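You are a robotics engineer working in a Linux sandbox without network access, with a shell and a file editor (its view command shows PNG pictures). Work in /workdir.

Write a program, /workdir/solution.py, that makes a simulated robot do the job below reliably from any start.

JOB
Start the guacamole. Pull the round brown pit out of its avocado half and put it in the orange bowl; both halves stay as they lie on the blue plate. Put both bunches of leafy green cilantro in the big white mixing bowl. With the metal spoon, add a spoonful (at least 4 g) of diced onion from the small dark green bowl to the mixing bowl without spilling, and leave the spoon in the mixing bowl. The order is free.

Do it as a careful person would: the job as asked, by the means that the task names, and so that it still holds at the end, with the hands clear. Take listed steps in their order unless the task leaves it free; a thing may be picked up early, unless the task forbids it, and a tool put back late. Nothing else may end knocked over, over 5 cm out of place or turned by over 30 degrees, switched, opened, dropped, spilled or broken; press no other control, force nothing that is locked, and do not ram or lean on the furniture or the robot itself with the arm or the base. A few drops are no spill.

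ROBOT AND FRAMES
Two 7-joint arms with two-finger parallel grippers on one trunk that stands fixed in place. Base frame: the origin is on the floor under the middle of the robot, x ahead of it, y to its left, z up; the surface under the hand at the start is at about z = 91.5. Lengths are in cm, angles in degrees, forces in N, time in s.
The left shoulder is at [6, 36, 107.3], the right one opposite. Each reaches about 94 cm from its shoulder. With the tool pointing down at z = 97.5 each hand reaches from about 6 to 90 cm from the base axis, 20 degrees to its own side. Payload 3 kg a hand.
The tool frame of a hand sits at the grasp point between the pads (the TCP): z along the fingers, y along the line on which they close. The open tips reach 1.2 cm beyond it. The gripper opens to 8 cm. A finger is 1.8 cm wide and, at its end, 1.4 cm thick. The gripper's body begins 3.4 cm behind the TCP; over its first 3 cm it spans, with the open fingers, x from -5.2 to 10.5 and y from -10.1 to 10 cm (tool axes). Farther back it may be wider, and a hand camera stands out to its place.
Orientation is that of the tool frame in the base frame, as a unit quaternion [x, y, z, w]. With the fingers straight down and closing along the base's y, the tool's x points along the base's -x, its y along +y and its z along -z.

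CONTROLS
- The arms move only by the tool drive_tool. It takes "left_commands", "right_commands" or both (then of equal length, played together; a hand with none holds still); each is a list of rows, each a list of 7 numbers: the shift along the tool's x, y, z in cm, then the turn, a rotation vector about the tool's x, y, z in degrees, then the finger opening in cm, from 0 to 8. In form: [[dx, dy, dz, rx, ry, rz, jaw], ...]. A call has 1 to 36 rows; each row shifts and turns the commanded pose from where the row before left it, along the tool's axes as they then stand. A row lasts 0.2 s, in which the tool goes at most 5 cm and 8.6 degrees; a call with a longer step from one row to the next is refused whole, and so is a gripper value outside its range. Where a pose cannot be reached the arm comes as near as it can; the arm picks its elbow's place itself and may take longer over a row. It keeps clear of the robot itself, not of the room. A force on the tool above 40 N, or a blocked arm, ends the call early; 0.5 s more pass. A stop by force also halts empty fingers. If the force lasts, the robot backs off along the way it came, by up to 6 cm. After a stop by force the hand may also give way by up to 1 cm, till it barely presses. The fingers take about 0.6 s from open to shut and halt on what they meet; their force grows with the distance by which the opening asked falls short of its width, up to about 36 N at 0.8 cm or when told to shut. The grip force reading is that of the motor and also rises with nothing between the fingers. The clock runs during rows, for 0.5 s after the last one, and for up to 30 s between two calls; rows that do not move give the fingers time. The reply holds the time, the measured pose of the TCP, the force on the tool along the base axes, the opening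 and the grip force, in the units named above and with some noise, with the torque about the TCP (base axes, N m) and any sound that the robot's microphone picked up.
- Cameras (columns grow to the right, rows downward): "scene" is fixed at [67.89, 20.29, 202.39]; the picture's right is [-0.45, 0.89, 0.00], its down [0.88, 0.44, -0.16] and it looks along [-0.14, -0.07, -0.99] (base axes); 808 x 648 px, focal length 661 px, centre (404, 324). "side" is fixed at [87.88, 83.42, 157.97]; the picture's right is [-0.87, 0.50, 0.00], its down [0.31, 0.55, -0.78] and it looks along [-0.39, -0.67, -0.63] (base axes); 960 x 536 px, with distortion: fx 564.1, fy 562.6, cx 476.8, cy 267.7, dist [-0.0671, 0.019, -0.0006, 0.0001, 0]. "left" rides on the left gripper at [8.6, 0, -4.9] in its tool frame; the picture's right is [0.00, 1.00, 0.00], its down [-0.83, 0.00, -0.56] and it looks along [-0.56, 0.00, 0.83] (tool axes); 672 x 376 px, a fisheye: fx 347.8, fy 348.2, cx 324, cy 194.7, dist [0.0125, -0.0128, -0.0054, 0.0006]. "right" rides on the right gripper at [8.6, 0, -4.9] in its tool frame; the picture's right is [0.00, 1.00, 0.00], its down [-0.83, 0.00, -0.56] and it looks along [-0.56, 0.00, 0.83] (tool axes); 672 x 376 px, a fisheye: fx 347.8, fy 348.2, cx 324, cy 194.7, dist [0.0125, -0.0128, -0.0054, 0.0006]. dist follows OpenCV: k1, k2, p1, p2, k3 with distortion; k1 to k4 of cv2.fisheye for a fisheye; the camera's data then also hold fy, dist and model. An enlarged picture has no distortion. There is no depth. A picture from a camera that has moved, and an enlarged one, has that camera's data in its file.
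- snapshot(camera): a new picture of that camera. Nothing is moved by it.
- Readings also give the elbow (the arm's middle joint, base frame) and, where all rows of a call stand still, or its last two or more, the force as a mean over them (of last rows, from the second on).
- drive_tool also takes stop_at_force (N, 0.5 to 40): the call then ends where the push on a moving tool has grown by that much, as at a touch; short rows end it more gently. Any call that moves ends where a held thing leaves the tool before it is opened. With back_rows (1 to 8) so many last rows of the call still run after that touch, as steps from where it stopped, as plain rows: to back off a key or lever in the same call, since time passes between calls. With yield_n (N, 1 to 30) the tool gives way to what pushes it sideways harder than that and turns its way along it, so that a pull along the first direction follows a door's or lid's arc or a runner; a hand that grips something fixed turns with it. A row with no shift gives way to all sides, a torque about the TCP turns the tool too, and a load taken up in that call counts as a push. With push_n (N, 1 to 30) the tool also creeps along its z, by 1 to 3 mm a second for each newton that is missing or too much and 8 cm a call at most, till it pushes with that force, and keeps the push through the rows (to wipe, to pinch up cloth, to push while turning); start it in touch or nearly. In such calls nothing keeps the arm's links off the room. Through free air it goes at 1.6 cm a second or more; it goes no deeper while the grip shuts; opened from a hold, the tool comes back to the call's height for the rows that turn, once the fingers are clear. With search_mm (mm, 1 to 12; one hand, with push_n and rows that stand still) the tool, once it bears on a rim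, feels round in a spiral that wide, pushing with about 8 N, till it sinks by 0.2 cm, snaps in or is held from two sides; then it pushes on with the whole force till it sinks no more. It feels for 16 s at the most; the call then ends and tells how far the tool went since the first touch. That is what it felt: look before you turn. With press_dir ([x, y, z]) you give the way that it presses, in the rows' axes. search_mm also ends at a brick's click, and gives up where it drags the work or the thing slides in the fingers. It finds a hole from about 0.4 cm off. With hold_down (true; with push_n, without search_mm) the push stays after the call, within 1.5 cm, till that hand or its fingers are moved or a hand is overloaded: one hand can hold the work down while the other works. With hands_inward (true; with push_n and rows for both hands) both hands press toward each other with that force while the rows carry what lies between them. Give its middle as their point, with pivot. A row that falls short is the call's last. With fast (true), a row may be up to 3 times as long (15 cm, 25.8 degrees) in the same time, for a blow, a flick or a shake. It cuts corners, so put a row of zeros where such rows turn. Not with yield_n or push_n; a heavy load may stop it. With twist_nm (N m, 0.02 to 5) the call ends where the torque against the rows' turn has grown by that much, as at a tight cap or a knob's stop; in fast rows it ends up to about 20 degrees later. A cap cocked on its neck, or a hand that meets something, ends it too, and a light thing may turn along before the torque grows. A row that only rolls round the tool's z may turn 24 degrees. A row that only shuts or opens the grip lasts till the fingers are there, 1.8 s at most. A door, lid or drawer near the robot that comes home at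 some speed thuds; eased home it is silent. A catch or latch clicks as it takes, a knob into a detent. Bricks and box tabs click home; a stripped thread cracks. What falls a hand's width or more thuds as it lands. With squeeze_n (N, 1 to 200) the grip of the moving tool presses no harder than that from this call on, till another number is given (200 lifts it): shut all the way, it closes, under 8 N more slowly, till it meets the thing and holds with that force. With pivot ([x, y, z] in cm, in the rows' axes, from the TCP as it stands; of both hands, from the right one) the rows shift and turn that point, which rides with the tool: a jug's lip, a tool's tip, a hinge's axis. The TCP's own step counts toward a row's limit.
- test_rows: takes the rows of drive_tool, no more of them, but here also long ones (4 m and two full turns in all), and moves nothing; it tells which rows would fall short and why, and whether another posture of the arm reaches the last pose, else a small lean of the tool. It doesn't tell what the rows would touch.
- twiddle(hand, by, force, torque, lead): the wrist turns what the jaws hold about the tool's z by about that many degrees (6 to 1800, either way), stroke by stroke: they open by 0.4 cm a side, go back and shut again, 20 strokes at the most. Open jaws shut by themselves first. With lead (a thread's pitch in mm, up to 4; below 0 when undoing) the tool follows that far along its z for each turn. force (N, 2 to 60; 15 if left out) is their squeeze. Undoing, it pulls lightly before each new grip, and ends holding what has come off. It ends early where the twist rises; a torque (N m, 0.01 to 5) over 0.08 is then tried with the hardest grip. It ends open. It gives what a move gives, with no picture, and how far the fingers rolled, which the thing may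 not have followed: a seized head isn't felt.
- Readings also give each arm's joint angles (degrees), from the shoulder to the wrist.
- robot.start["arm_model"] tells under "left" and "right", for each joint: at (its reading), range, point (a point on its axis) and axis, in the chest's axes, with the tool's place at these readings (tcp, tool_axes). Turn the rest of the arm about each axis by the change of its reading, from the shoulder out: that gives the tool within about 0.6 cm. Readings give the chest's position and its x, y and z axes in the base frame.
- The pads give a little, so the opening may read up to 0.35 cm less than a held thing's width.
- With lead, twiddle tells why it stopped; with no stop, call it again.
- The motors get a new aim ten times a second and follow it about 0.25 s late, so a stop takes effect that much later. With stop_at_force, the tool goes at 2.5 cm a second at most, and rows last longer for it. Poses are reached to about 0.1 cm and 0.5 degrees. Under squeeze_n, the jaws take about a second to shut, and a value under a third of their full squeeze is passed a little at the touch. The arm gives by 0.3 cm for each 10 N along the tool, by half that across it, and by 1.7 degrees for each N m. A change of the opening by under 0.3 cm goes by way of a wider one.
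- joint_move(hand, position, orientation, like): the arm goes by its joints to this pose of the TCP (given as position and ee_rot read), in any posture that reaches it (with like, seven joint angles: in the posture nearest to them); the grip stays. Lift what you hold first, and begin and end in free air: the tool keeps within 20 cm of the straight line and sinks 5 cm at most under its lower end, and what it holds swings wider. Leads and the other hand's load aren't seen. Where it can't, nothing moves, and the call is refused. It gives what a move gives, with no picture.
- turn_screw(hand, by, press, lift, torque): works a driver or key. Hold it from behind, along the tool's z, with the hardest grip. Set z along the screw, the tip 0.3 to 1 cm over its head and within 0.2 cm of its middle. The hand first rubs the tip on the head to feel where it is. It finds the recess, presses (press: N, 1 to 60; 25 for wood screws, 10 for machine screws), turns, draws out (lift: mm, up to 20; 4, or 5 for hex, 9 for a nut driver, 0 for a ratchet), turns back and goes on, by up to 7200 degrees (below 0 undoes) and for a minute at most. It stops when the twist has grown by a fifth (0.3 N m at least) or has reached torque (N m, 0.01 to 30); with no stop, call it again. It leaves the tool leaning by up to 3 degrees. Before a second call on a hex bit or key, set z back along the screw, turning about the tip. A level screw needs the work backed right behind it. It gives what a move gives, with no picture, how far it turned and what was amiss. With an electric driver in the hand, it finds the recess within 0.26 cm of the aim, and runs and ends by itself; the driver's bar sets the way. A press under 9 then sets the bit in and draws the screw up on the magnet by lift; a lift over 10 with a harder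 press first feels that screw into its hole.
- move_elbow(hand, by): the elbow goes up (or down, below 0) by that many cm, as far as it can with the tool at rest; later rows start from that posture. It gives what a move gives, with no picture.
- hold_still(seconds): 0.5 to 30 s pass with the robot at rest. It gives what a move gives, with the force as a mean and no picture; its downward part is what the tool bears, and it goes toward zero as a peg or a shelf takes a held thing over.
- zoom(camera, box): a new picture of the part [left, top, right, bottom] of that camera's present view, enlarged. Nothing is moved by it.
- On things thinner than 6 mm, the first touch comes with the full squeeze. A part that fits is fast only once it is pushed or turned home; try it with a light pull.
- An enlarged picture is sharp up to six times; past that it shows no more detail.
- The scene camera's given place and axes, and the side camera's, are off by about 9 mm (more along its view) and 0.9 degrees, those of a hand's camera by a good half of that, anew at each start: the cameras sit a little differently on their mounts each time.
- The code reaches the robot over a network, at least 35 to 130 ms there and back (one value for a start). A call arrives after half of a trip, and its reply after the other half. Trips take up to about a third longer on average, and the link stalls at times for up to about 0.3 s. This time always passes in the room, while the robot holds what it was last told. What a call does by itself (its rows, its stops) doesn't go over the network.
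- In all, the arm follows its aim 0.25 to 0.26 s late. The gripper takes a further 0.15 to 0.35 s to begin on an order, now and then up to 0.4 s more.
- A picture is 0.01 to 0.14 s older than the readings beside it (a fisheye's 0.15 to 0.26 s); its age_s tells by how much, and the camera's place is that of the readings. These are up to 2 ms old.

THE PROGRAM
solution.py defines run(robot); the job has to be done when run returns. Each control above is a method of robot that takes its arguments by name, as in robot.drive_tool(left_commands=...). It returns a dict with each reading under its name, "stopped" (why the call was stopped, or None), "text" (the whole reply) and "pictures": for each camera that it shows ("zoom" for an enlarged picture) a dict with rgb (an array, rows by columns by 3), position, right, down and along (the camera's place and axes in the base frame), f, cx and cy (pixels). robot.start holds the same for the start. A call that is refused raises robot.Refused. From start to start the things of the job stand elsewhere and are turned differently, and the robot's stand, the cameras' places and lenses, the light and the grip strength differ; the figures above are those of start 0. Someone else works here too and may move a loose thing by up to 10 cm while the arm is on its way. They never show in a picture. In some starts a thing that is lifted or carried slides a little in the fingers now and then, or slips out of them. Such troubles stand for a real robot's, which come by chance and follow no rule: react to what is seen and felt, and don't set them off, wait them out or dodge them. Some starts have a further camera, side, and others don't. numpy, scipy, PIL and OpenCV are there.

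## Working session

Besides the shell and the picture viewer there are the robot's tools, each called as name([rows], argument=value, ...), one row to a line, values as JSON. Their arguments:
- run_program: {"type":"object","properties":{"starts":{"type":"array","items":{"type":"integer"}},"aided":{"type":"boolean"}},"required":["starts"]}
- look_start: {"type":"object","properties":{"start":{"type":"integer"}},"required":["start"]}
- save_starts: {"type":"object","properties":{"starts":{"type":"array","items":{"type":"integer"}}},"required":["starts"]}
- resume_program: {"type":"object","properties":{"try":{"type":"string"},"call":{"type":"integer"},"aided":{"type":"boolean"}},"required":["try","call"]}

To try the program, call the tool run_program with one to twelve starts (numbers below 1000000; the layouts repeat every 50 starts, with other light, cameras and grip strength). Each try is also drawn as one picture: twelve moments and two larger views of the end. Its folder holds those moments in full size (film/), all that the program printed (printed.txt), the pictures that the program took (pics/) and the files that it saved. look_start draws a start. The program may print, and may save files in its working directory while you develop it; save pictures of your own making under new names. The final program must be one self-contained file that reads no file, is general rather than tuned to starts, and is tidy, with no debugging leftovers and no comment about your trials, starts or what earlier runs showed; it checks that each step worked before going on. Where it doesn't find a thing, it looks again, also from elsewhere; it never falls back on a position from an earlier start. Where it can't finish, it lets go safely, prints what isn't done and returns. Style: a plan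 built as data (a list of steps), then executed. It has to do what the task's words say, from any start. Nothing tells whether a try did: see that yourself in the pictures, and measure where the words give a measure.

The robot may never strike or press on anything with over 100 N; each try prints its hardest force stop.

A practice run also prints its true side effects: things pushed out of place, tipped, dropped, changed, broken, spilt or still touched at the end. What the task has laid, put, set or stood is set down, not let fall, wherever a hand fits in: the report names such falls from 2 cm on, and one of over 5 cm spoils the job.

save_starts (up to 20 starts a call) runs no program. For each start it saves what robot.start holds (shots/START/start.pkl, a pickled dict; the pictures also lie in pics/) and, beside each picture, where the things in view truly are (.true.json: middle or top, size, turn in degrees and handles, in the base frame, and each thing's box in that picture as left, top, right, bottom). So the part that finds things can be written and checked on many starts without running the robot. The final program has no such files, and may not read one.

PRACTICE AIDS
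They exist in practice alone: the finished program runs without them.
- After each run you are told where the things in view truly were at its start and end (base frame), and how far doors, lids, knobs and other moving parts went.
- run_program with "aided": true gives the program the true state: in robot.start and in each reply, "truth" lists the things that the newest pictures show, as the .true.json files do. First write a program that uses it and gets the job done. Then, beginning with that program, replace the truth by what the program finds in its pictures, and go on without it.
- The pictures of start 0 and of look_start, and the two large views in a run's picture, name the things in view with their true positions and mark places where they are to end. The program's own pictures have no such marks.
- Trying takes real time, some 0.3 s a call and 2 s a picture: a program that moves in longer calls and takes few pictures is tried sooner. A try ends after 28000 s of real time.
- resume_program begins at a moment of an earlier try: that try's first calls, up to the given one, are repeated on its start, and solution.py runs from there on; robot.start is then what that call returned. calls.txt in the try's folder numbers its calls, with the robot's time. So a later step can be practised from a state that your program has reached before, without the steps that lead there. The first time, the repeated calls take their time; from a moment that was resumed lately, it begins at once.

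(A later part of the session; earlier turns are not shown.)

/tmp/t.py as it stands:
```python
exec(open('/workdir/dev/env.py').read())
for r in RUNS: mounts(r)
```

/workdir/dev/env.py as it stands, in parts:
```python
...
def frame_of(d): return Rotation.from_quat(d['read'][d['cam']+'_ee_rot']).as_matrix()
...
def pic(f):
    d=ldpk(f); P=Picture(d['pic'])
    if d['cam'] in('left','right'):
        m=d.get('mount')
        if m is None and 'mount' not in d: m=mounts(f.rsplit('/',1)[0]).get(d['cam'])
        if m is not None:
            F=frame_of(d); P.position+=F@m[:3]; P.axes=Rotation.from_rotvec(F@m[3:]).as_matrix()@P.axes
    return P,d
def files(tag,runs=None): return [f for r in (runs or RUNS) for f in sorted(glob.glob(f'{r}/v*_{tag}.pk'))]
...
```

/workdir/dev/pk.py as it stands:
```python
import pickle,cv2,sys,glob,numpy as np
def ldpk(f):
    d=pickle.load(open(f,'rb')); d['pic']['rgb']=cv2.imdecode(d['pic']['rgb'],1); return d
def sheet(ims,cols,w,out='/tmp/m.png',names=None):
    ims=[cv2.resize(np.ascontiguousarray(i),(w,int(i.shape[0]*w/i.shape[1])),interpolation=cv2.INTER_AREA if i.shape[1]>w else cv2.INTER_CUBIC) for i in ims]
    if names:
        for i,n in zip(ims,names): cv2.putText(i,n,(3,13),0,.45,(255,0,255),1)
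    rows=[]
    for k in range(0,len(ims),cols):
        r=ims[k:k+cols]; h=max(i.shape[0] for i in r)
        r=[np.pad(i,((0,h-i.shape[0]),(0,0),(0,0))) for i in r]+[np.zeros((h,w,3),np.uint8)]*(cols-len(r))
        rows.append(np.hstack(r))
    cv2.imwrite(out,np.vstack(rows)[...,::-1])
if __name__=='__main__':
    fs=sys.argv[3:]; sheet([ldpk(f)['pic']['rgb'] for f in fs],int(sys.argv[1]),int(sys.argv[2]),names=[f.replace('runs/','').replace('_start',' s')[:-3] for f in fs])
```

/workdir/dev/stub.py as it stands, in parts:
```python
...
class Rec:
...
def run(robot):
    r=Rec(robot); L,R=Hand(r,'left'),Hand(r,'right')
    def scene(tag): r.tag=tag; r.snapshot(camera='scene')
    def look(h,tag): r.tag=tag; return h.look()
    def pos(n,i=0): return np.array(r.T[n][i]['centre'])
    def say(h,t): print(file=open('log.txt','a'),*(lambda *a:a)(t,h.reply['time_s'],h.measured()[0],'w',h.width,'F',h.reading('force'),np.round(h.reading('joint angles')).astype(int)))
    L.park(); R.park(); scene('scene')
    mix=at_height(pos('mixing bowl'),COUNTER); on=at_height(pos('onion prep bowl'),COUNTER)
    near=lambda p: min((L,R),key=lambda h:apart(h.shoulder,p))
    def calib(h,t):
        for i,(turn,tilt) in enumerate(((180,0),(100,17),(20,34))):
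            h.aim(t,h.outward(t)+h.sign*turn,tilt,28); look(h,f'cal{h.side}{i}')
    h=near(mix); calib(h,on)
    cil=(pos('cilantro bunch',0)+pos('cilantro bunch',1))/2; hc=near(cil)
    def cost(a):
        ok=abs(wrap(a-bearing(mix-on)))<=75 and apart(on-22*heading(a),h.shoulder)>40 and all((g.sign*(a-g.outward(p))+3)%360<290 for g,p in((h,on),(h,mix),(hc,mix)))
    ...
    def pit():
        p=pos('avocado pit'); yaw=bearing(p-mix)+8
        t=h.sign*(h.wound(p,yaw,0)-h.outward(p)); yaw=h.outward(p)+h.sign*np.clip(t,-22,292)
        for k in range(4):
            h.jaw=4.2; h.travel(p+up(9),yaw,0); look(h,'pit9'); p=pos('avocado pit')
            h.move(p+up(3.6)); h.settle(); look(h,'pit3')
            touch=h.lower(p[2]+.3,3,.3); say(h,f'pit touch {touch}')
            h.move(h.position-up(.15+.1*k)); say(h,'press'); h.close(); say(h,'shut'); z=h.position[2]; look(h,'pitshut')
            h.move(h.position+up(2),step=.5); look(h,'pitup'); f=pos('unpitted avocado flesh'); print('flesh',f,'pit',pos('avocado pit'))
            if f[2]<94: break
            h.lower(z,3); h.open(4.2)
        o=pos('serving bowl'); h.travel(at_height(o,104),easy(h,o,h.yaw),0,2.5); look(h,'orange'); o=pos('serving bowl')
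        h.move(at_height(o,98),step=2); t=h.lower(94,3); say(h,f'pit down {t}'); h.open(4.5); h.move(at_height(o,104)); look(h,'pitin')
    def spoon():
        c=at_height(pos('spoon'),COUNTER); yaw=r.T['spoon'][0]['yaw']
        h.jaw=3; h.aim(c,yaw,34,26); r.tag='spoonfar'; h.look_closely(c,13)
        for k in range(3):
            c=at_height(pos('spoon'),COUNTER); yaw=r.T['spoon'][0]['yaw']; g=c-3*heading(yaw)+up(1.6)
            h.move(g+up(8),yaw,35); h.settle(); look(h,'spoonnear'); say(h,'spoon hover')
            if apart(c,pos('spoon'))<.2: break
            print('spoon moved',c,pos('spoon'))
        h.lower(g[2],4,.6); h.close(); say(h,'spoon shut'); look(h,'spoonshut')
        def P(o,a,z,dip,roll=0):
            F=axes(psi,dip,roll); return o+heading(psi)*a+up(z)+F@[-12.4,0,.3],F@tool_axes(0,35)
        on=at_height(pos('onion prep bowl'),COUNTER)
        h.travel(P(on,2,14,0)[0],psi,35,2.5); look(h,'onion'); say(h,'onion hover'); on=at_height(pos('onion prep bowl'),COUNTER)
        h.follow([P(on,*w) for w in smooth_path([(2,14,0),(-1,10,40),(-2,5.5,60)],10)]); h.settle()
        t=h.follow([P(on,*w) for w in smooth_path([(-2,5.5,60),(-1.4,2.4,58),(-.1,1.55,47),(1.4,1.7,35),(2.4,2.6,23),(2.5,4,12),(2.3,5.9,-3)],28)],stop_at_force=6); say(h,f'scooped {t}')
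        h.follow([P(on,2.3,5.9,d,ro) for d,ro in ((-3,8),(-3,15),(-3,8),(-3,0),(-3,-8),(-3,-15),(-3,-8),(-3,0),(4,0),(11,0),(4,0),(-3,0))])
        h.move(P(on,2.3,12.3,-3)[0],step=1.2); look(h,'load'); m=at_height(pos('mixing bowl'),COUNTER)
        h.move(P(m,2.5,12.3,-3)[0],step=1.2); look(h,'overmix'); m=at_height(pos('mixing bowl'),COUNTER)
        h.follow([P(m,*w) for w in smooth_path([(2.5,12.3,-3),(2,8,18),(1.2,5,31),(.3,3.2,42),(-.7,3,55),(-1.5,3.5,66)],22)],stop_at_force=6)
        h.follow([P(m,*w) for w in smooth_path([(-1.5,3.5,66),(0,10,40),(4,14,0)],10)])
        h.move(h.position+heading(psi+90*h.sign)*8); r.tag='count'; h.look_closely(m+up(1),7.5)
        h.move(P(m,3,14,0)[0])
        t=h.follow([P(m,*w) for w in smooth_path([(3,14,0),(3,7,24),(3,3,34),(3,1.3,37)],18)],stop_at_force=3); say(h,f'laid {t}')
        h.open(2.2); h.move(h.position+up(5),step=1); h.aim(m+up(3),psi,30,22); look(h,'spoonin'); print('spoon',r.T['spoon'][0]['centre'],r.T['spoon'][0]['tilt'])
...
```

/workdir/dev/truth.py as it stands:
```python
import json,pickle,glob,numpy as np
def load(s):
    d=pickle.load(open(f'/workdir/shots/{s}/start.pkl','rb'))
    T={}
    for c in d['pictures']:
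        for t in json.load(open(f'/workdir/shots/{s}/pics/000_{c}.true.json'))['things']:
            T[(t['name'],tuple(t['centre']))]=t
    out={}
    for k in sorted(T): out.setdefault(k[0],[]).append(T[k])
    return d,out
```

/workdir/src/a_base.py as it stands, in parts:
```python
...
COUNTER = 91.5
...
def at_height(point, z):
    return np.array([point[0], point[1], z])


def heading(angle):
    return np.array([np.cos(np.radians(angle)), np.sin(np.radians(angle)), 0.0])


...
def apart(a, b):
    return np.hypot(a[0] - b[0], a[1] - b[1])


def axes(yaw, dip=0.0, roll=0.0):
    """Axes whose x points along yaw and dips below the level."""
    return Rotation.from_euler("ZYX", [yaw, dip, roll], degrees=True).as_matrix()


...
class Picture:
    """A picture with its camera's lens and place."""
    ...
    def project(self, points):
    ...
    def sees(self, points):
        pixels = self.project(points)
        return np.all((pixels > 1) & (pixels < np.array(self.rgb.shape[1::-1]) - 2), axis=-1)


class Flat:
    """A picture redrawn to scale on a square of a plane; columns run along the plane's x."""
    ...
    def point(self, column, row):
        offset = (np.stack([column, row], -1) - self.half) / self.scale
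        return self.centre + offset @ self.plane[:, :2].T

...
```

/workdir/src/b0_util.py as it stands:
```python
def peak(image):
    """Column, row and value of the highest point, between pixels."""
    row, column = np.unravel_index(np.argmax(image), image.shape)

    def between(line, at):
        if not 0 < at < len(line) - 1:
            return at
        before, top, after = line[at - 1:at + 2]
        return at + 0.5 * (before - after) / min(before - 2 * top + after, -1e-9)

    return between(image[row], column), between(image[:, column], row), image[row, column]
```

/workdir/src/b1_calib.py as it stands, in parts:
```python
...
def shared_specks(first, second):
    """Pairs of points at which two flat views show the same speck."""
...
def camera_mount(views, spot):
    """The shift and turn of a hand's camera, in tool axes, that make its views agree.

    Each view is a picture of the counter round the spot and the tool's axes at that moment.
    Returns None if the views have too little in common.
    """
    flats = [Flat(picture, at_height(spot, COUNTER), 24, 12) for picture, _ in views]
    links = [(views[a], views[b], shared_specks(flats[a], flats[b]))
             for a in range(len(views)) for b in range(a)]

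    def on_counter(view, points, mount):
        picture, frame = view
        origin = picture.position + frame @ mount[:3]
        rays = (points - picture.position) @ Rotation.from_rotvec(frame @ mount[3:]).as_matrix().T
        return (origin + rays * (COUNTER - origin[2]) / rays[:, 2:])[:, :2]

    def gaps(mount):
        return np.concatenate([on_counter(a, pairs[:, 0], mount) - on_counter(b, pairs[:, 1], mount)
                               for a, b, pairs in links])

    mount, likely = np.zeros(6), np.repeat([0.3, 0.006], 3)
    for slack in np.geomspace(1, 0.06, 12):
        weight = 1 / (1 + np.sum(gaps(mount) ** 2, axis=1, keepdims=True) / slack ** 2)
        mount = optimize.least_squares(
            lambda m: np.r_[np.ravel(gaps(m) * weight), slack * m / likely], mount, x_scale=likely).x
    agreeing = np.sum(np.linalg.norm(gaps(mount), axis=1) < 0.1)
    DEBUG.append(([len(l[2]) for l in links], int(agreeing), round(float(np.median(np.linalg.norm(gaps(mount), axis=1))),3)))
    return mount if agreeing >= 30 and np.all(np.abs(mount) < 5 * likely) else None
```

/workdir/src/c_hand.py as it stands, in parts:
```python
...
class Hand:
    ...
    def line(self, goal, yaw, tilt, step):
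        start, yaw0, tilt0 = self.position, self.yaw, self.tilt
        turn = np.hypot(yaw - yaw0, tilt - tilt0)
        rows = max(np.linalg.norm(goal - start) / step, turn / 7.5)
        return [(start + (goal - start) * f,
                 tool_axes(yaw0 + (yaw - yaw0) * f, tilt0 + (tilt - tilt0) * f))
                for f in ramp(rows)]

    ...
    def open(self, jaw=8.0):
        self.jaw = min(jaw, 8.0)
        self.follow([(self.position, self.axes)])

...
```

```bash
cd /workdir; cat > /tmp/t2.py <<'EOF'
exec(open('/workdir/dev/env.py').read())
ims=[]
for run,side in (('runs/020_start5','right'),('runs/021_start13','right'),('runs/021_start4','left')):
    fs=sorted(glob.glob(run+f'/v*_cal{side}?.pk'))
    ds=[ldpk(x) for x in fs]; P=[pic(f)[0] for f in fs]
    spot=at_height(P[0].position+P[0].axes[:,2]*28,COUNTER)
    fl=[Flat(p,spot,24,12) for p in P]
    for a,b in((1,0),(2,0),(2,1)):
        pr=shared_specks(fl[a],fl[b]); im=fl[a].rgb.copy()
        for p,q in pr:
            if apart(p,q)>.6: continue
            f=lambda p:tuple(int(v) for v in (p-spot)[:2]*12+fl[a].half)
            cv2.line(im,f(p),f(p+(q-p)*10),(0,0,255),1); cv2.circle(im,f(p),2,(255,0,0),-1)
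        ims.append(im)
sheet(ims,3,500)
EOF
python3 /tmp/t2.py
```

```text
(no output)
```

View /tmp/m.png

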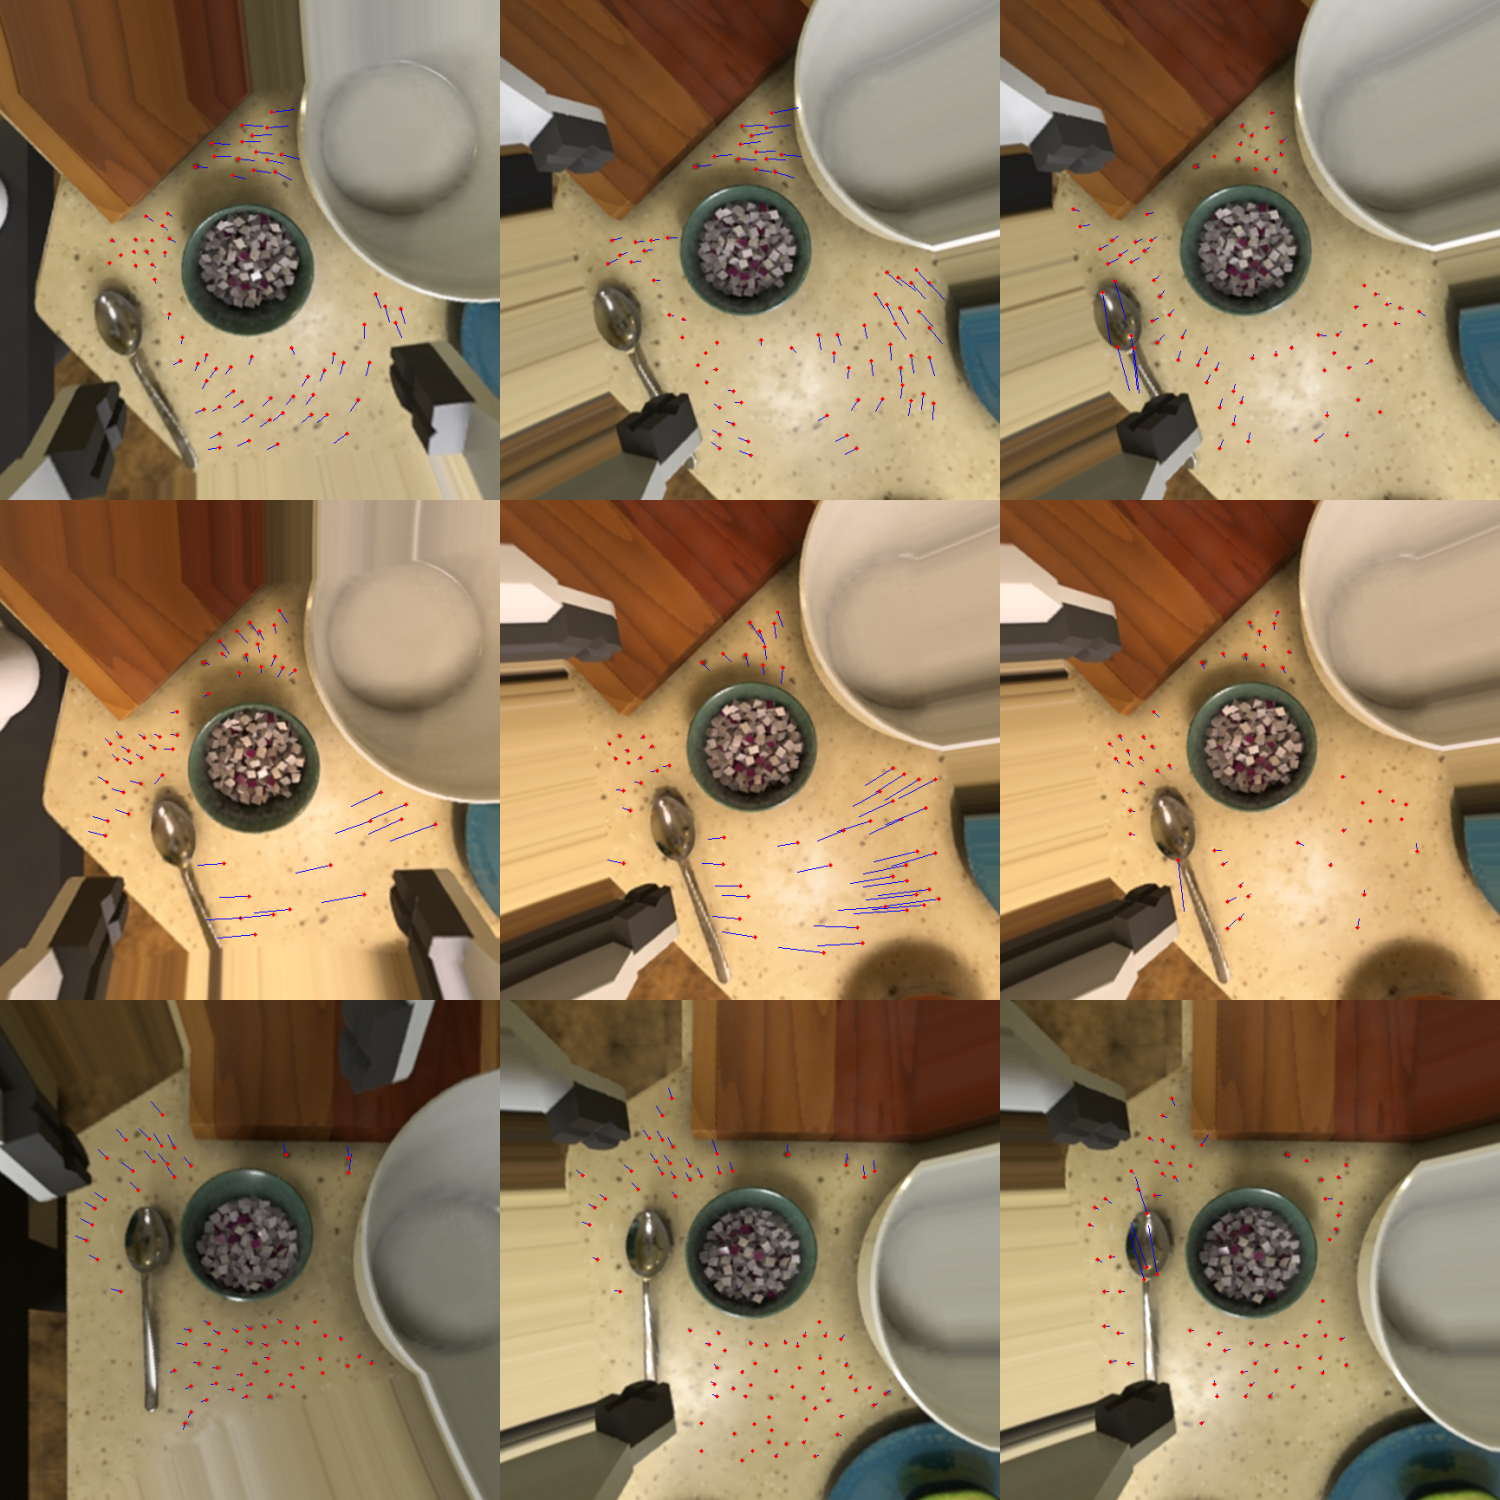

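```bash
cd /workdir; cat > /tmp/t2.py <<'EOF'
exec(open('/workdir/dev/env.py').read())
for run,side in (('runs/020_start5','right'),('runs/021_start13','right'),('runs/021_start4','left'),('runs/021_start20','left'),('runs/021_start2','left'),('runs/021_start7','left'),('runs/021_start6','left')):
    fs=sorted(glob.glob(run+f'/v*_cal{side}?.pk'))
    ds=[ldpk(x) for x in fs]; P=[Picture(d['pic']) for d in ds]; Fs=[frame_of(d) for d in ds]
    spot=at_height(P[0].position+P[0].axes[:,2]*28,COUNTER)
    fl=[Flat(p,spot,24,12) for p in P]
    L=[(a,b,shared_specks(fl[a],fl[b])) for a,b in((1,0),(2,0),(2,1))]
    def land(i,pts,m):
        p=P[i]; px=p.project(pts); K=np.array([[p.focal[0]*(1+m[6]),0,p.centre[0]+m[7]*348],[0,p.focal[1]*(1+m[6]+m[10]),p.centre[1]+m[8]*348],[0,0,1]])
        n=cv2.fisheye.undistortPoints(px[None],K,p.fisheye+[m[9],0,0,0])[0]; r=np.c_[n,np.ones(len(n))]@p.axes.T
        r=Rotation.from_rotvec(Fs[i]@m[3:6]).apply(r); o=p.position+Fs[i]@m[:3]
        if i==0: o=o+m[11:14]; r=Rotation.from_rotvec(m[14:17]).apply(r)
        return (o+r*(COUNTER-o[2])/r[:,2:])[:,:2]
    gaps=lambda m:np.concatenate([land(a,p[:,0],m)-land(b,p[:,1],m) for a,b,p in L])
    for name,lk in(('f',[.02,1e-6,1e-6,1e-6,1e-6]+[1e-6]*6),('f,c',[.02,.02,.02,1e-6,1e-6]+[1e-6]*6),('lens',[.02]*5+[1e-6]*6),('pose0',[1e-6]*5+[.5]*3+[.01]*3)):
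        likely=np.r_[[.3]*3,[.006]*3,lk]; m=np.zeros(17)
        for slack in np.geomspace(1,.06,12):
            w=1/(1+np.sum(gaps(m)**2,1,keepdims=True)/slack**2)
            m=optimize.least_squares(lambda m:np.r_[np.ravel(gaps(m)*w),slack*m/likely],m,x_scale=likely).x
        print(run[-7:],name,m[:3],m[3:6]*57.3,m[6:11]*100,m[11:14],m[14:]*57.3,np.median(np.linalg.norm(gaps(m),axis=1)).round(3))
EOF
python3 /tmp/t2.py
```

```text
_start5 f [-0.12 -0.06  0.08] [ 0.07 -0.17 -0.06] [ 2.33 -0.   -0.   -0.   -0.  ] [-0. -0. -0.] [-0.  0. -0.] 0.099
_start5 f,c [-0.08 -0.07  0.1 ] [ 0.18  0.56 -0.16] [ 1.91 -0.1  -1.38 -0.   -0.  ] [ 0. -0. -0.] [-0.  0. -0.] 0.089
_start5 lens [-0.1  -0.08  0.09] [ 0.05  0.55 -0.16] [ 1.43  0.05 -1.28 -1.36 -0.18] [ 0. -0. -0.] [-0.  0. -0.] 0.087
_start5 pose0 [-0.11 -0.11 -0.  ] [-0.27 -0.07  0.16] [ 0.  0. -0. -0. -0.] [-0.05  0.   -0.05] [ 0.05  0.06 -0.46] 0.024
start13 f [0.32 0.16 0.23] [-0.36  0.25 -0.29] [-2.6 -0.   0.   0.  -0. ] [ 0. -0.  0.] [-0. -0. -0.] 0.148
start13 f,c [0.3  0.03 0.23] [ 0.21 -0.06 -0.15] [-2.54 -1.32  0.56  0.    0.  ] [ 0. -0.  0.] [-0. -0. -0.] 0.136
start13 lens [0.29 0.03 0.22] [ 0.24 -0.08 -0.13] [-2.6  -1.39  0.65  1.79  0.04] [ 0. -0.  0.] [-0. -0. -0.] 0.133
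start13 pose0 [0.46 0.09 0.34] [-0.56 -0.11 -0.27] [ 0. -0. -0. -0. -0.] [ 0.03 -0.02  0.06] [ 0.16 -0.09 -0.57] 0.025
_start4 f [-0.07 -0.36 -0.08] [ 0.15 -0.07 -0.26] [-1.88  0.    0.   -0.   -0.  ] [ 0.  0. -0.] [ 0. -0.  0.] 0.044
_start4 f,c [-0.09 -0.34 -0.09] [ 0.03 -0.15 -0.25] [-1.83  0.22  0.22 -0.   -0.  ] [ 0.  0. -0.] [ 0. -0.  0.] 0.043
_start4 lens [-0.14 -0.3  -0.13] [-0.11 -0.15 -0.07] [-2.37  0.4   0.42  0.07 -0.23] [ 0.  0. -0.] [ 0. -0.  0.] 0.046
_start4 pose0 [-0.05 -0.37 -0.01] [ 0.13 -0.17 -0.2 ] [ 0. -0. -0. -0. -0.] [ 0.06  0.01 -0.09] [ 0.05 -0.06  0.08] 0.019
start20 f [0.27 0.61 0.31] [-0.02 -0.27 -0.15] [-0.13 -0.   -0.    0.   -0.  ] [ 0.  0. -0.] [ 0. -0.  0.] 0.042
start20 f,c [0.28 0.6  0.3 ] [ 0.03 -0.27 -0.13] [-0.15 -0.13  0.    0.   -0.  ] [ 0.  0. -0.] [ 0. -0.  0.] 0.042
start20 lens [0.24 0.62 0.29] [-0.01 -0.22 -0.1 ] [-0.22  0.    0.05  1.79 -0.05] [ 0.  0. -0.] [ 0. -0.  0.] 0.041
start20 pose0 [0.2  0.53 0.18] [-0.12 -0.02 -0.15] [ 0. -0. -0. -0. -0.] [-0.01  0.12 -0.07] [-0.1  -0.07 -0.01] 0.012
_start2 f [-0.03 -0.03  0.01] [-0.06  0.1   0.01] [-0.19  0.    0.    0.    0.  ] [ 0. -0.  0.] [-0. -0.  0.] 0.015
_start2 f,c [-0.05 -0.    0.01] [-0.2  -0.02  0.03] [-0.08  0.27  0.26  0.   -0.  ] [ 0. -0.  0.] [-0. -0.  0.] 0.014
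_start2 lens [-0.05 -0.   -0.  ] [-0.19 -0.01  0.04] [-0.05  0.23  0.29  0.55 -0.01] [ 0. -0.  0.] [-0. -0.  0.] 0.013
_start2 pose0 [-0.05 -0.01 -0.02] [-0.18  0.18  0.26] [-0.  0.  0.  0.  0.] [-0.05  0.07 -0.05] [-0.18 -0.14  0.01] 0.012
_start7 f [-0.05 -0.29 -0.04] [ 0.03  0.11 -0.42] [ 0.72 -0.   -0.    0.   -0.  ] [ 0. -0.  0.] [-0. -0.  0.] 0.031
_start7 f,c [-0.04 -0.33 -0.04] [ 0.27  0.15 -0.37] [ 0.74 -0.51 -0.11  0.   -0.  ] [ 0. -0.  0.] [-0. -0.  0.] 0.029
_start7 lens [-0.09 -0.32 -0.07] [ 0.2   0.25 -0.32] [ 0.44 -0.44 -0.09  0.38 -0.11] [ 0. -0.  0.] [-0. -0.  0.] 0.029
_start7 pose0 [-0.09 -0.21 -0.09] [ 0.14  0.24 -0.37] [ 0. -0. -0. -0. -0.] [-0.11 -0.08 -0.03] [ 0.03 -0.23  0.12] 0.026
_start6 f [-0.09  0.1   0.06] [ 0.04 -0.46 -0.17] [ 0.73 -0.   -0.   -0.    0.  ] [-0.  0. -0.] [0. 0. 0.] 0.026
_start6 f,c [-0.09  0.09  0.06] [ 0.13 -0.44 -0.16] [ 0.72 -0.17 -0.05 -0.    0.  ] [-0.  0. -0.] [0. 0. 0.] 0.026
_start6 lens [-0.07  0.09  0.08] [ 0.14 -0.45 -0.18] [ 0.72 -0.17 -0.1  -0.51  0.03] [-0.  0. -0.] [0. 0. 0.] 0.025
_start6 pose0 [-0.18  0.07 -0.08] [-0.14 -0.2  -0.01] [ 0. -0. -0.  0. -0.] [-0.09  0.06 -0.08] [-0.14 -0.13 -0.  ] 0.012
```

```bash
cd /workdir; sed -i 's/axis=1) < 0.1)/axis=1) < 0.2)/' src/b1_calib.py; cat >> src/b0_util.py <<'EOF'
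def edge_field(rgb, scale, blur, faint):
    """Edges as complex numbers: twice the angle of their normal, and a clearness up to 1."""
    image = cv2.GaussianBlur(np.log(rgb.astype(np.float32) + 30), (0, 0), blur * scale)
    down, right = np.gradient(image * scale * blur, axis=(0, 1))
    field = np.sum((right + 1j * down) ** 2, axis=2)
    size = np.sqrt(np.abs(field))
    return field / (size * (size + faint) + 1e-12)


def correlate(image, kernel):
    return signal.fftconvolve(image, np.conj(kernel[::-1, ::-1]), "same").real


def offsets(reach, scale):
    """A square grid of offsets as complex numbers."""
    steps = np.arange(-int(reach * scale), int(reach * scale) + 1) / scale
    return steps[None, :] + 1j * steps[:, None]


EOF
cat > /tmp/t2.py <<'EOF'
exec(open('/workdir/dev/env.py').read())
from truth import load
def ring(P,c,R,reach,scale):
    fl=Flat(P,c,reach+R+1,scale); E=edge_field(fl.rgb,scale,1.2/scale,.02)*ndimage.binary_erosion(fl.valid,iterations=3)
    o=offsets(R+1,scale); k=np.exp(-((abs(o)-R)*scale)**2); s=correlate(E,k*np.exp(2j*np.angle(o)))/k.sum()
    x,y,v=peak(np.where(fl.radius<reach,s,0)); return fl.point(x,y),v
def col(P,c,r0,r1):
    fl=Flat(P,c,r1,10); m=(fl.radius>=r0)&(fl.radius<=r1)&fl.valid
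    if not m.any(): return [np.nan]*3
    return cv2.cvtColor(np.median(fl.rgb[m],0).astype(np.float32)[None,None]/255,cv2.COLOR_RGB2HSV)[0,0]
B={'mixing bowl':(11,101.1,(6,10)),'onion prep bowl':(5.1,96.6,(4.3,4.9)),'serving bowl':(7,97.1,(6.7,6.95))}
d,T=load(0); print({k:(v[0]['centre'],v[0]['size']) for k,v in T.items()})
def report(items):
  for n,(R,z,(r0,r1)) in B.items():
    out=[]
    for P,T in items:
        if n not in T: continue
        c=at_height(T[n][0]['centre'],z)
        if P.sees(c+R*np.array([heading(a) for a in range(0,360,20)])).mean()<.7: continue
        sc=8 if P.fisheye is None else 14
        p,v=ring(P,c,R,5 if P.fisheye is None else 2,sc); out.append([*(p-c)[:2],v,*col(P,p,r0,r1)])
    out=np.array(out); print(n,len(out)); print(np.nanpercentile(out,[0,5,25,50,75,95,100],axis=0))
report([(Picture(load(s)[0]['pictures']['scene']),load(s)[1]) for s in range(50)])
report([(lambda p,d:(p,d['T']))(*pic(f)) for t in('calleft?','orange','pitin','onion','overmix','spoonin','count') for f in files(t)])
EOF
rm -f runs/*/mounts.pkl; python3 /tmp/t.py >/dev/null; python3 /tmp/t2.py
```

```text
{'avocado pit': ([77.0, 40.2, 95.3], [3.5, 3.5, 3.8]), 'cilantro bunch': ([69.1, -27.1, 97.3], [20.2, 5.6, 7.5]), 'cutting board': ([72.3, -19.0, 92.5], [37.7, 51.5, 2.0]), 'lime half': ([65.4, -32.8, 94.8], [5.1, 5.1, 2.7]), 'mixing bowl': ([77.0, 19.5, 96.3], [22.0, 22.0, 9.6]), 'onion prep bowl': ([59.5, 17.0, 94.0], [10.4, 10.1, 5.1]), 'pepper shaker': ([83.6, -25.3, 98.0], [4.0, 4.0, 9.1]), 'red onion': ([82.5, -14.7, 96.8], [7.5, 7.5, 6.5]), 'salt shaker': ([80.6, -31.2, 98.0], [4.0, 4.0, 9.1]), 'serving bowl': ([53.5, 45.7, 94.3], [14.0, 13.6, 5.6]), 'spoon': ([42.7, 15.9, 92.4], [18.9, 3.9, 1.8])}
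mixing bowl 50
[[ -3.5   -1.97   0.52  38.57   0.04   0.48]
 [ -2.23  -1.64   0.64  40.75   0.06   0.53]
 [ -1.17  -0.71   0.77  45.88   0.1    0.58]
 [ -0.31  -0.01   0.84  52.     0.15   0.62]
 [  0.55   0.91   0.87  60.     0.19   0.67]
 [  1.54   1.69   0.9   97.     0.24   0.72]
 [  2.63   2.66   0.92 180.     0.25   0.76]]
onion prep bowl 50
[[ -3.24  -4.38   0.31  49.09   0.07   0.22]
 [ -2.07  -1.63   0.47  70.61   0.12   0.24]
 [ -1.14  -0.76   0.81  83.14   0.15   0.26]
 [ -0.13   0.01   0.83  93.16   0.18   0.29]
 [  0.64   0.98   0.85 104.25   0.2    0.31]
 [  1.59   1.42   0.88 118.77   0.24   0.36]
 [  2.01   2.86   0.88 161.25   0.29   0.62]]
serving bowl 50
[[-2.95 -4.05  0.36 20.25  0.34  0.48]
 [-2.71 -2.07  0.5  21.03  0.36  0.52]
 [-1.2  -0.82  0.63 22.52  0.41  0.61]
 [-0.19  0.13  0.82 25.54  0.47  0.68]
 [ 0.76  1.26  0.85 27.84  0.53  0.72]
 [ 1.76  1.92  0.89 32.54  0.61  0.83]
 [ 2.51  3.49  0.9  42.71  0.7   0.88]]
mixing bowl 2
[[-0.26  0.21  0.39 51.    0.04  0.58]
 [-0.25  0.23  0.39 52.74  0.04  0.59]
 [-0.25  0.32  0.41 59.68  0.06  0.62]
 [-0.25  0.43  0.44 68.36  0.09  0.65]
 [-0.24  0.55  0.46 77.04  0.11  0.68]
 [-0.24  0.64  0.48 83.98  0.13  0.7 ]
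 [-0.24  0.66  0.49 85.71  0.13  0.71]]
onion prep bowl 34
[[ -0.53  -0.63   0.32  44.     0.06   0.22]
 [ -0.24  -0.18   0.48  71.74   0.13   0.23]
 [ -0.1   -0.09   0.63 101.54   0.16   0.26]
 [  0.02  -0.01   0.75 110.38   0.17   0.27]
 [  0.1    0.08   0.84 120.     0.19   0.31]
 [  0.14   0.17   0.87 133.2    0.24   0.34]
 [  0.21   0.52   0.89 138.46   0.35   0.35]]
serving bowl 21
[[-0.68 -0.84  0.38 18.75  0.24  0.49]
 [-0.64 -0.81  0.39 19.57  0.32  0.49]
 [ 0.04 -0.02  0.43 20.23  0.34  0.53]
 [ 0.09  0.05  0.51 25.62  0.65  0.58]
 [ 0.52  0.18  0.68 36.49  0.68  0.61]
 [ 0.79  0.52  0.87 40.16  0.71  0.72]
 [ 0.93  0.67  0.87 40.65  0.74  0.76]]
```

```bash
cd /workdir; cat > /tmp/t2.py <<'EOF'
exec(open('/workdir/dev/env.py').read())
B={'mixing bowl':(11,101.1,('spoonin','overmix')),'onion prep bowl':(5.1,96.6,('calleft2','onion')),'serving bowl':(7,97.1,('orange','pitin'))}
ims=[]
for n,(R,z,tags) in B.items():
  for t in tags:
    for f in files(t)[:3]:
        P,d=pic(f); c=at_height(d['T'][n][0]['centre'],z); sc=int(150/(R+1.5))*1
        fl=Flat(P,c,R+1.5,sc); im=fl.rgb.copy(); im[~fl.valid]=0
        for a in range(0,360,10):
            q=fl.half+heading(a)[:2]*R*sc; cv2.circle(im,(int(round(q[0])),int(round(q[1]))),1,(255,0,255),-1)
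        ims.append(im)
sheet(ims,6,320)
EOF
python3 /tmp/t2.py
```

```text
(no output)
```

View /tmp/m.png

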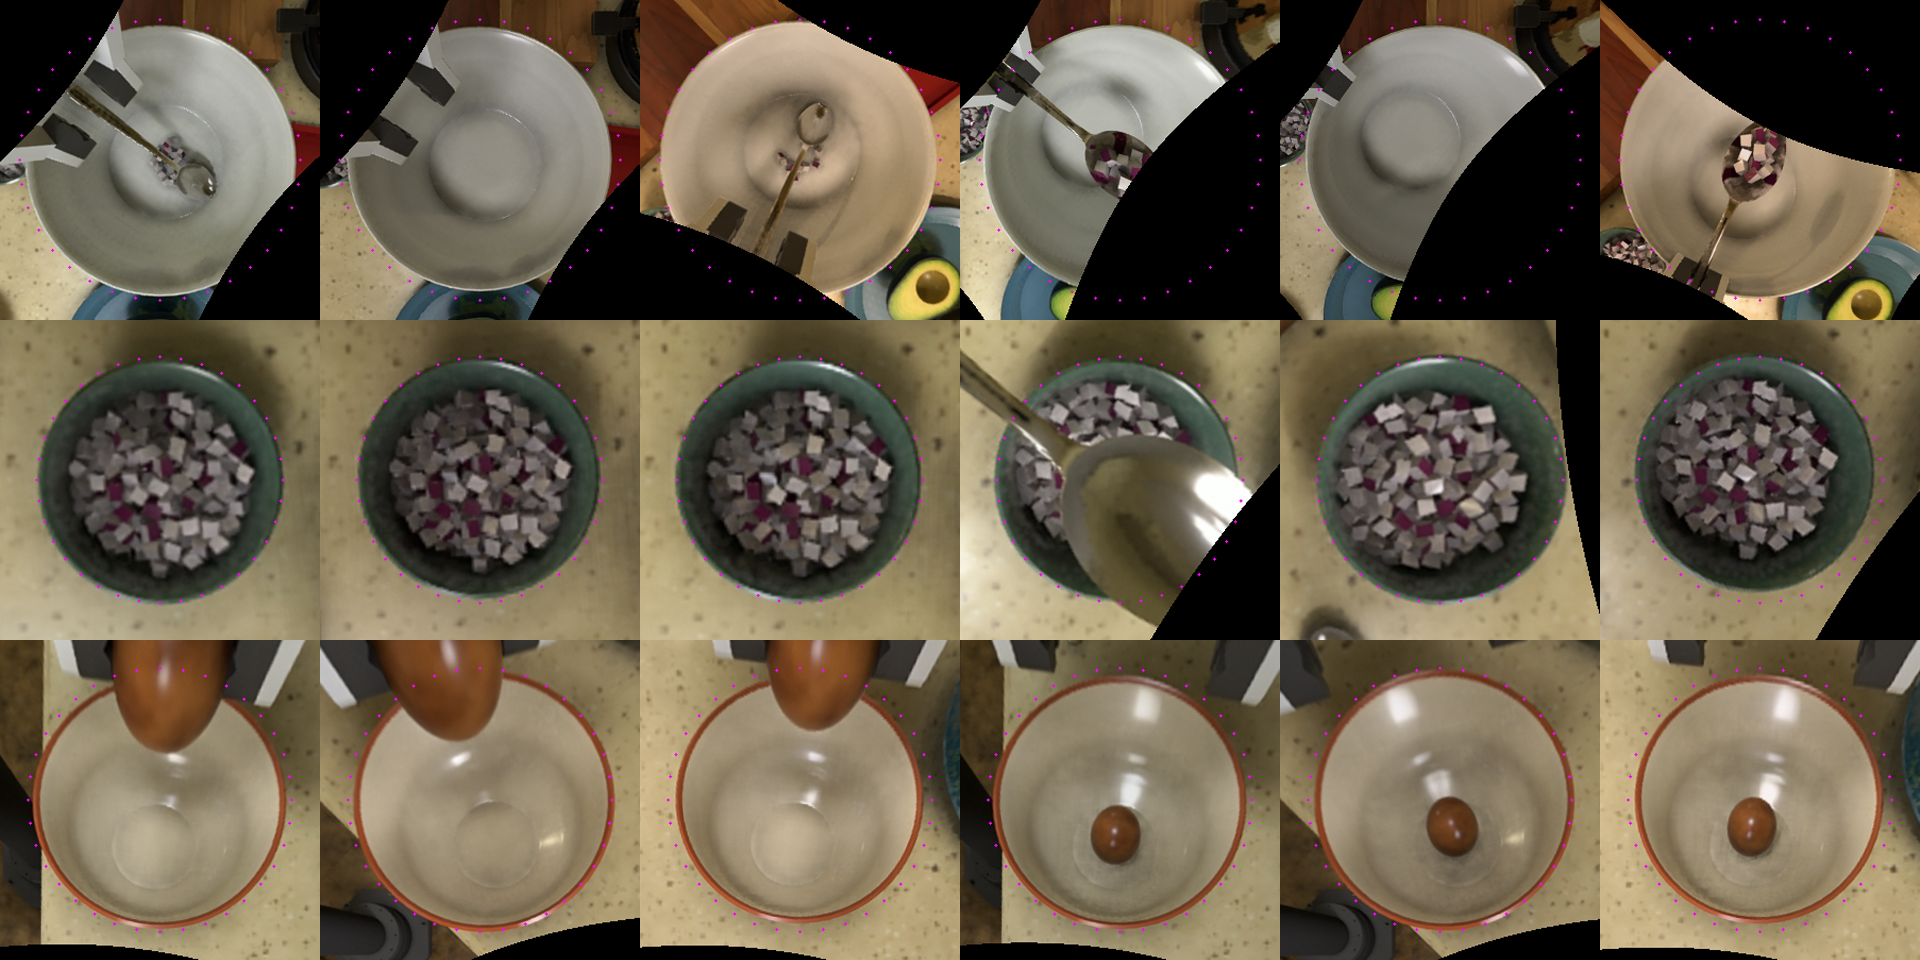

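```bash
cd /workdir; cat > /tmp/t2.py <<'EOF'
exec(open('/workdir/dev/env.py').read())
B={'mixing bowl':(11,101.1,('spoonin','overmix','count','calleft?')),'onion prep bowl':(5.1,96.6,('calleft?','onion','spoonfar')),'serving bowl':(7,97.1,('orange','pitin','calleft?'))}
A=np.array([heading(a) for a in range(0,360,3)])
for n,(R,z,tags) in B.items():
  Rs=R+np.arange(-.6,.21,.05); zs=z+np.arange(-1,.41,.1); S=np.zeros((len(Rs),len(zs)))
  for t in tags:
    for f in files(t):
        P,d=pic(f)
        if n not in d['T']: continue
        E=edge_field(P.rgb,1,1.5,.05); c=d['T'][n][0]['centre']
        for i,r in enumerate(Rs):
            for j,h in enumerate(zs):
                q=P.project(at_height(c,h)+r*A); t_=np.roll(q,-1,0)-np.roll(q,1,0); nn=(t_[:,0]+1j*t_[:,1])*1j; nn/=abs(nn)+1e-9
                e=ndimage.map_coordinates(E,q.T[::-1],order=1); S[i,j]+=(e*np.conj(nn**2)).real.mean()
  i,j=np.unravel_index(S.argmax(),S.shape); print(n,Rs[i],zs[j],S.max()); print(np.c_[zs,Rs[S.argmax(0)],S.max(0)].T)
EOF
python3 /tmp/t2.py
```

```text
mixing bowl 10.8 100.6 14.86017693238004
[[100.1  100.2  100.3  100.4  100.5  100.6  100.7  100.8  100.9  101.   101.1  101.2  101.3  101.4  101.5 ]
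 [ 11.05  11.05  11.    10.95  10.9   10.8   10.75  10.75  10.7   10.65  10.65  10.6   10.6   10.55  10.5 ]
 [ 13.02  13.62  14.15  14.48  14.72  14.86  14.77  14.3   13.75  13.04  12.17  11.34  10.47   9.57   8.69]]
onion prep bowl 5.05 96.3 26.535937941115144
[[95.6  95.7  95.8  95.9  96.   96.1  96.2  96.3  96.4  96.5  96.6  96.7  96.8  96.9  97.  ]
 [ 5.15  5.15  5.15  5.15  5.1   5.1   5.1   5.05  5.05  5.05  5.    5.    4.95  4.95  4.95]
 [23.09 23.63 24.19 24.72 25.4  25.92 26.34 26.54 26.48 26.06 25.7  25.13 24.4  23.39 22.23]]
serving bowl 6.800000000000001 96.8 17.594293958869404
[[96.1  96.2  96.3  96.4  96.5  96.6  96.7  96.8  96.9  97.   97.1  97.2  97.3  97.4  97.5 ]
 [ 7.05  7.    7.    6.8   6.8   6.8   6.8   6.8   6.75  6.65  6.6   6.45  6.45  6.45  6.4 ]
 [11.36 12.7  13.79 14.93 16.09 16.92 17.52 17.59 17.24 16.99 16.35 15.46 14.67 13.38 11.98]]
```

```bash
cd /workdir; cat > /tmp/t2.py <<'EOF'
exec(open('/workdir/dev/env.py').read())
ims=[]
for f in files('spoonfar_z')[:10]:
    P,d=pic(f); t=d['T']['spoon'][0]; c=at_height(t['centre'],92.7)
    fl=Flat(P,c,11,44,axes(t['yaw'])); im=fl.rgb[fl.half-130:fl.half+130].copy()
    for u in range(-10,11): cv2.line(im,(fl.half+44*u,0),(fl.half+44*u,12+10*(u%5==0)),(0,0,255),1)
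    for v in range(-2,3): cv2.line(im,(0,130+44*v),(12,130+44*v),(0,0,255),1); cv2.line(im,(950,130+44*v),(968,130+44*v),(0,0,255),1)
    ims.append(im)
sheet(ims,2,969)
EOF
python3 /tmp/t2.py
```

```text
(no output)
```

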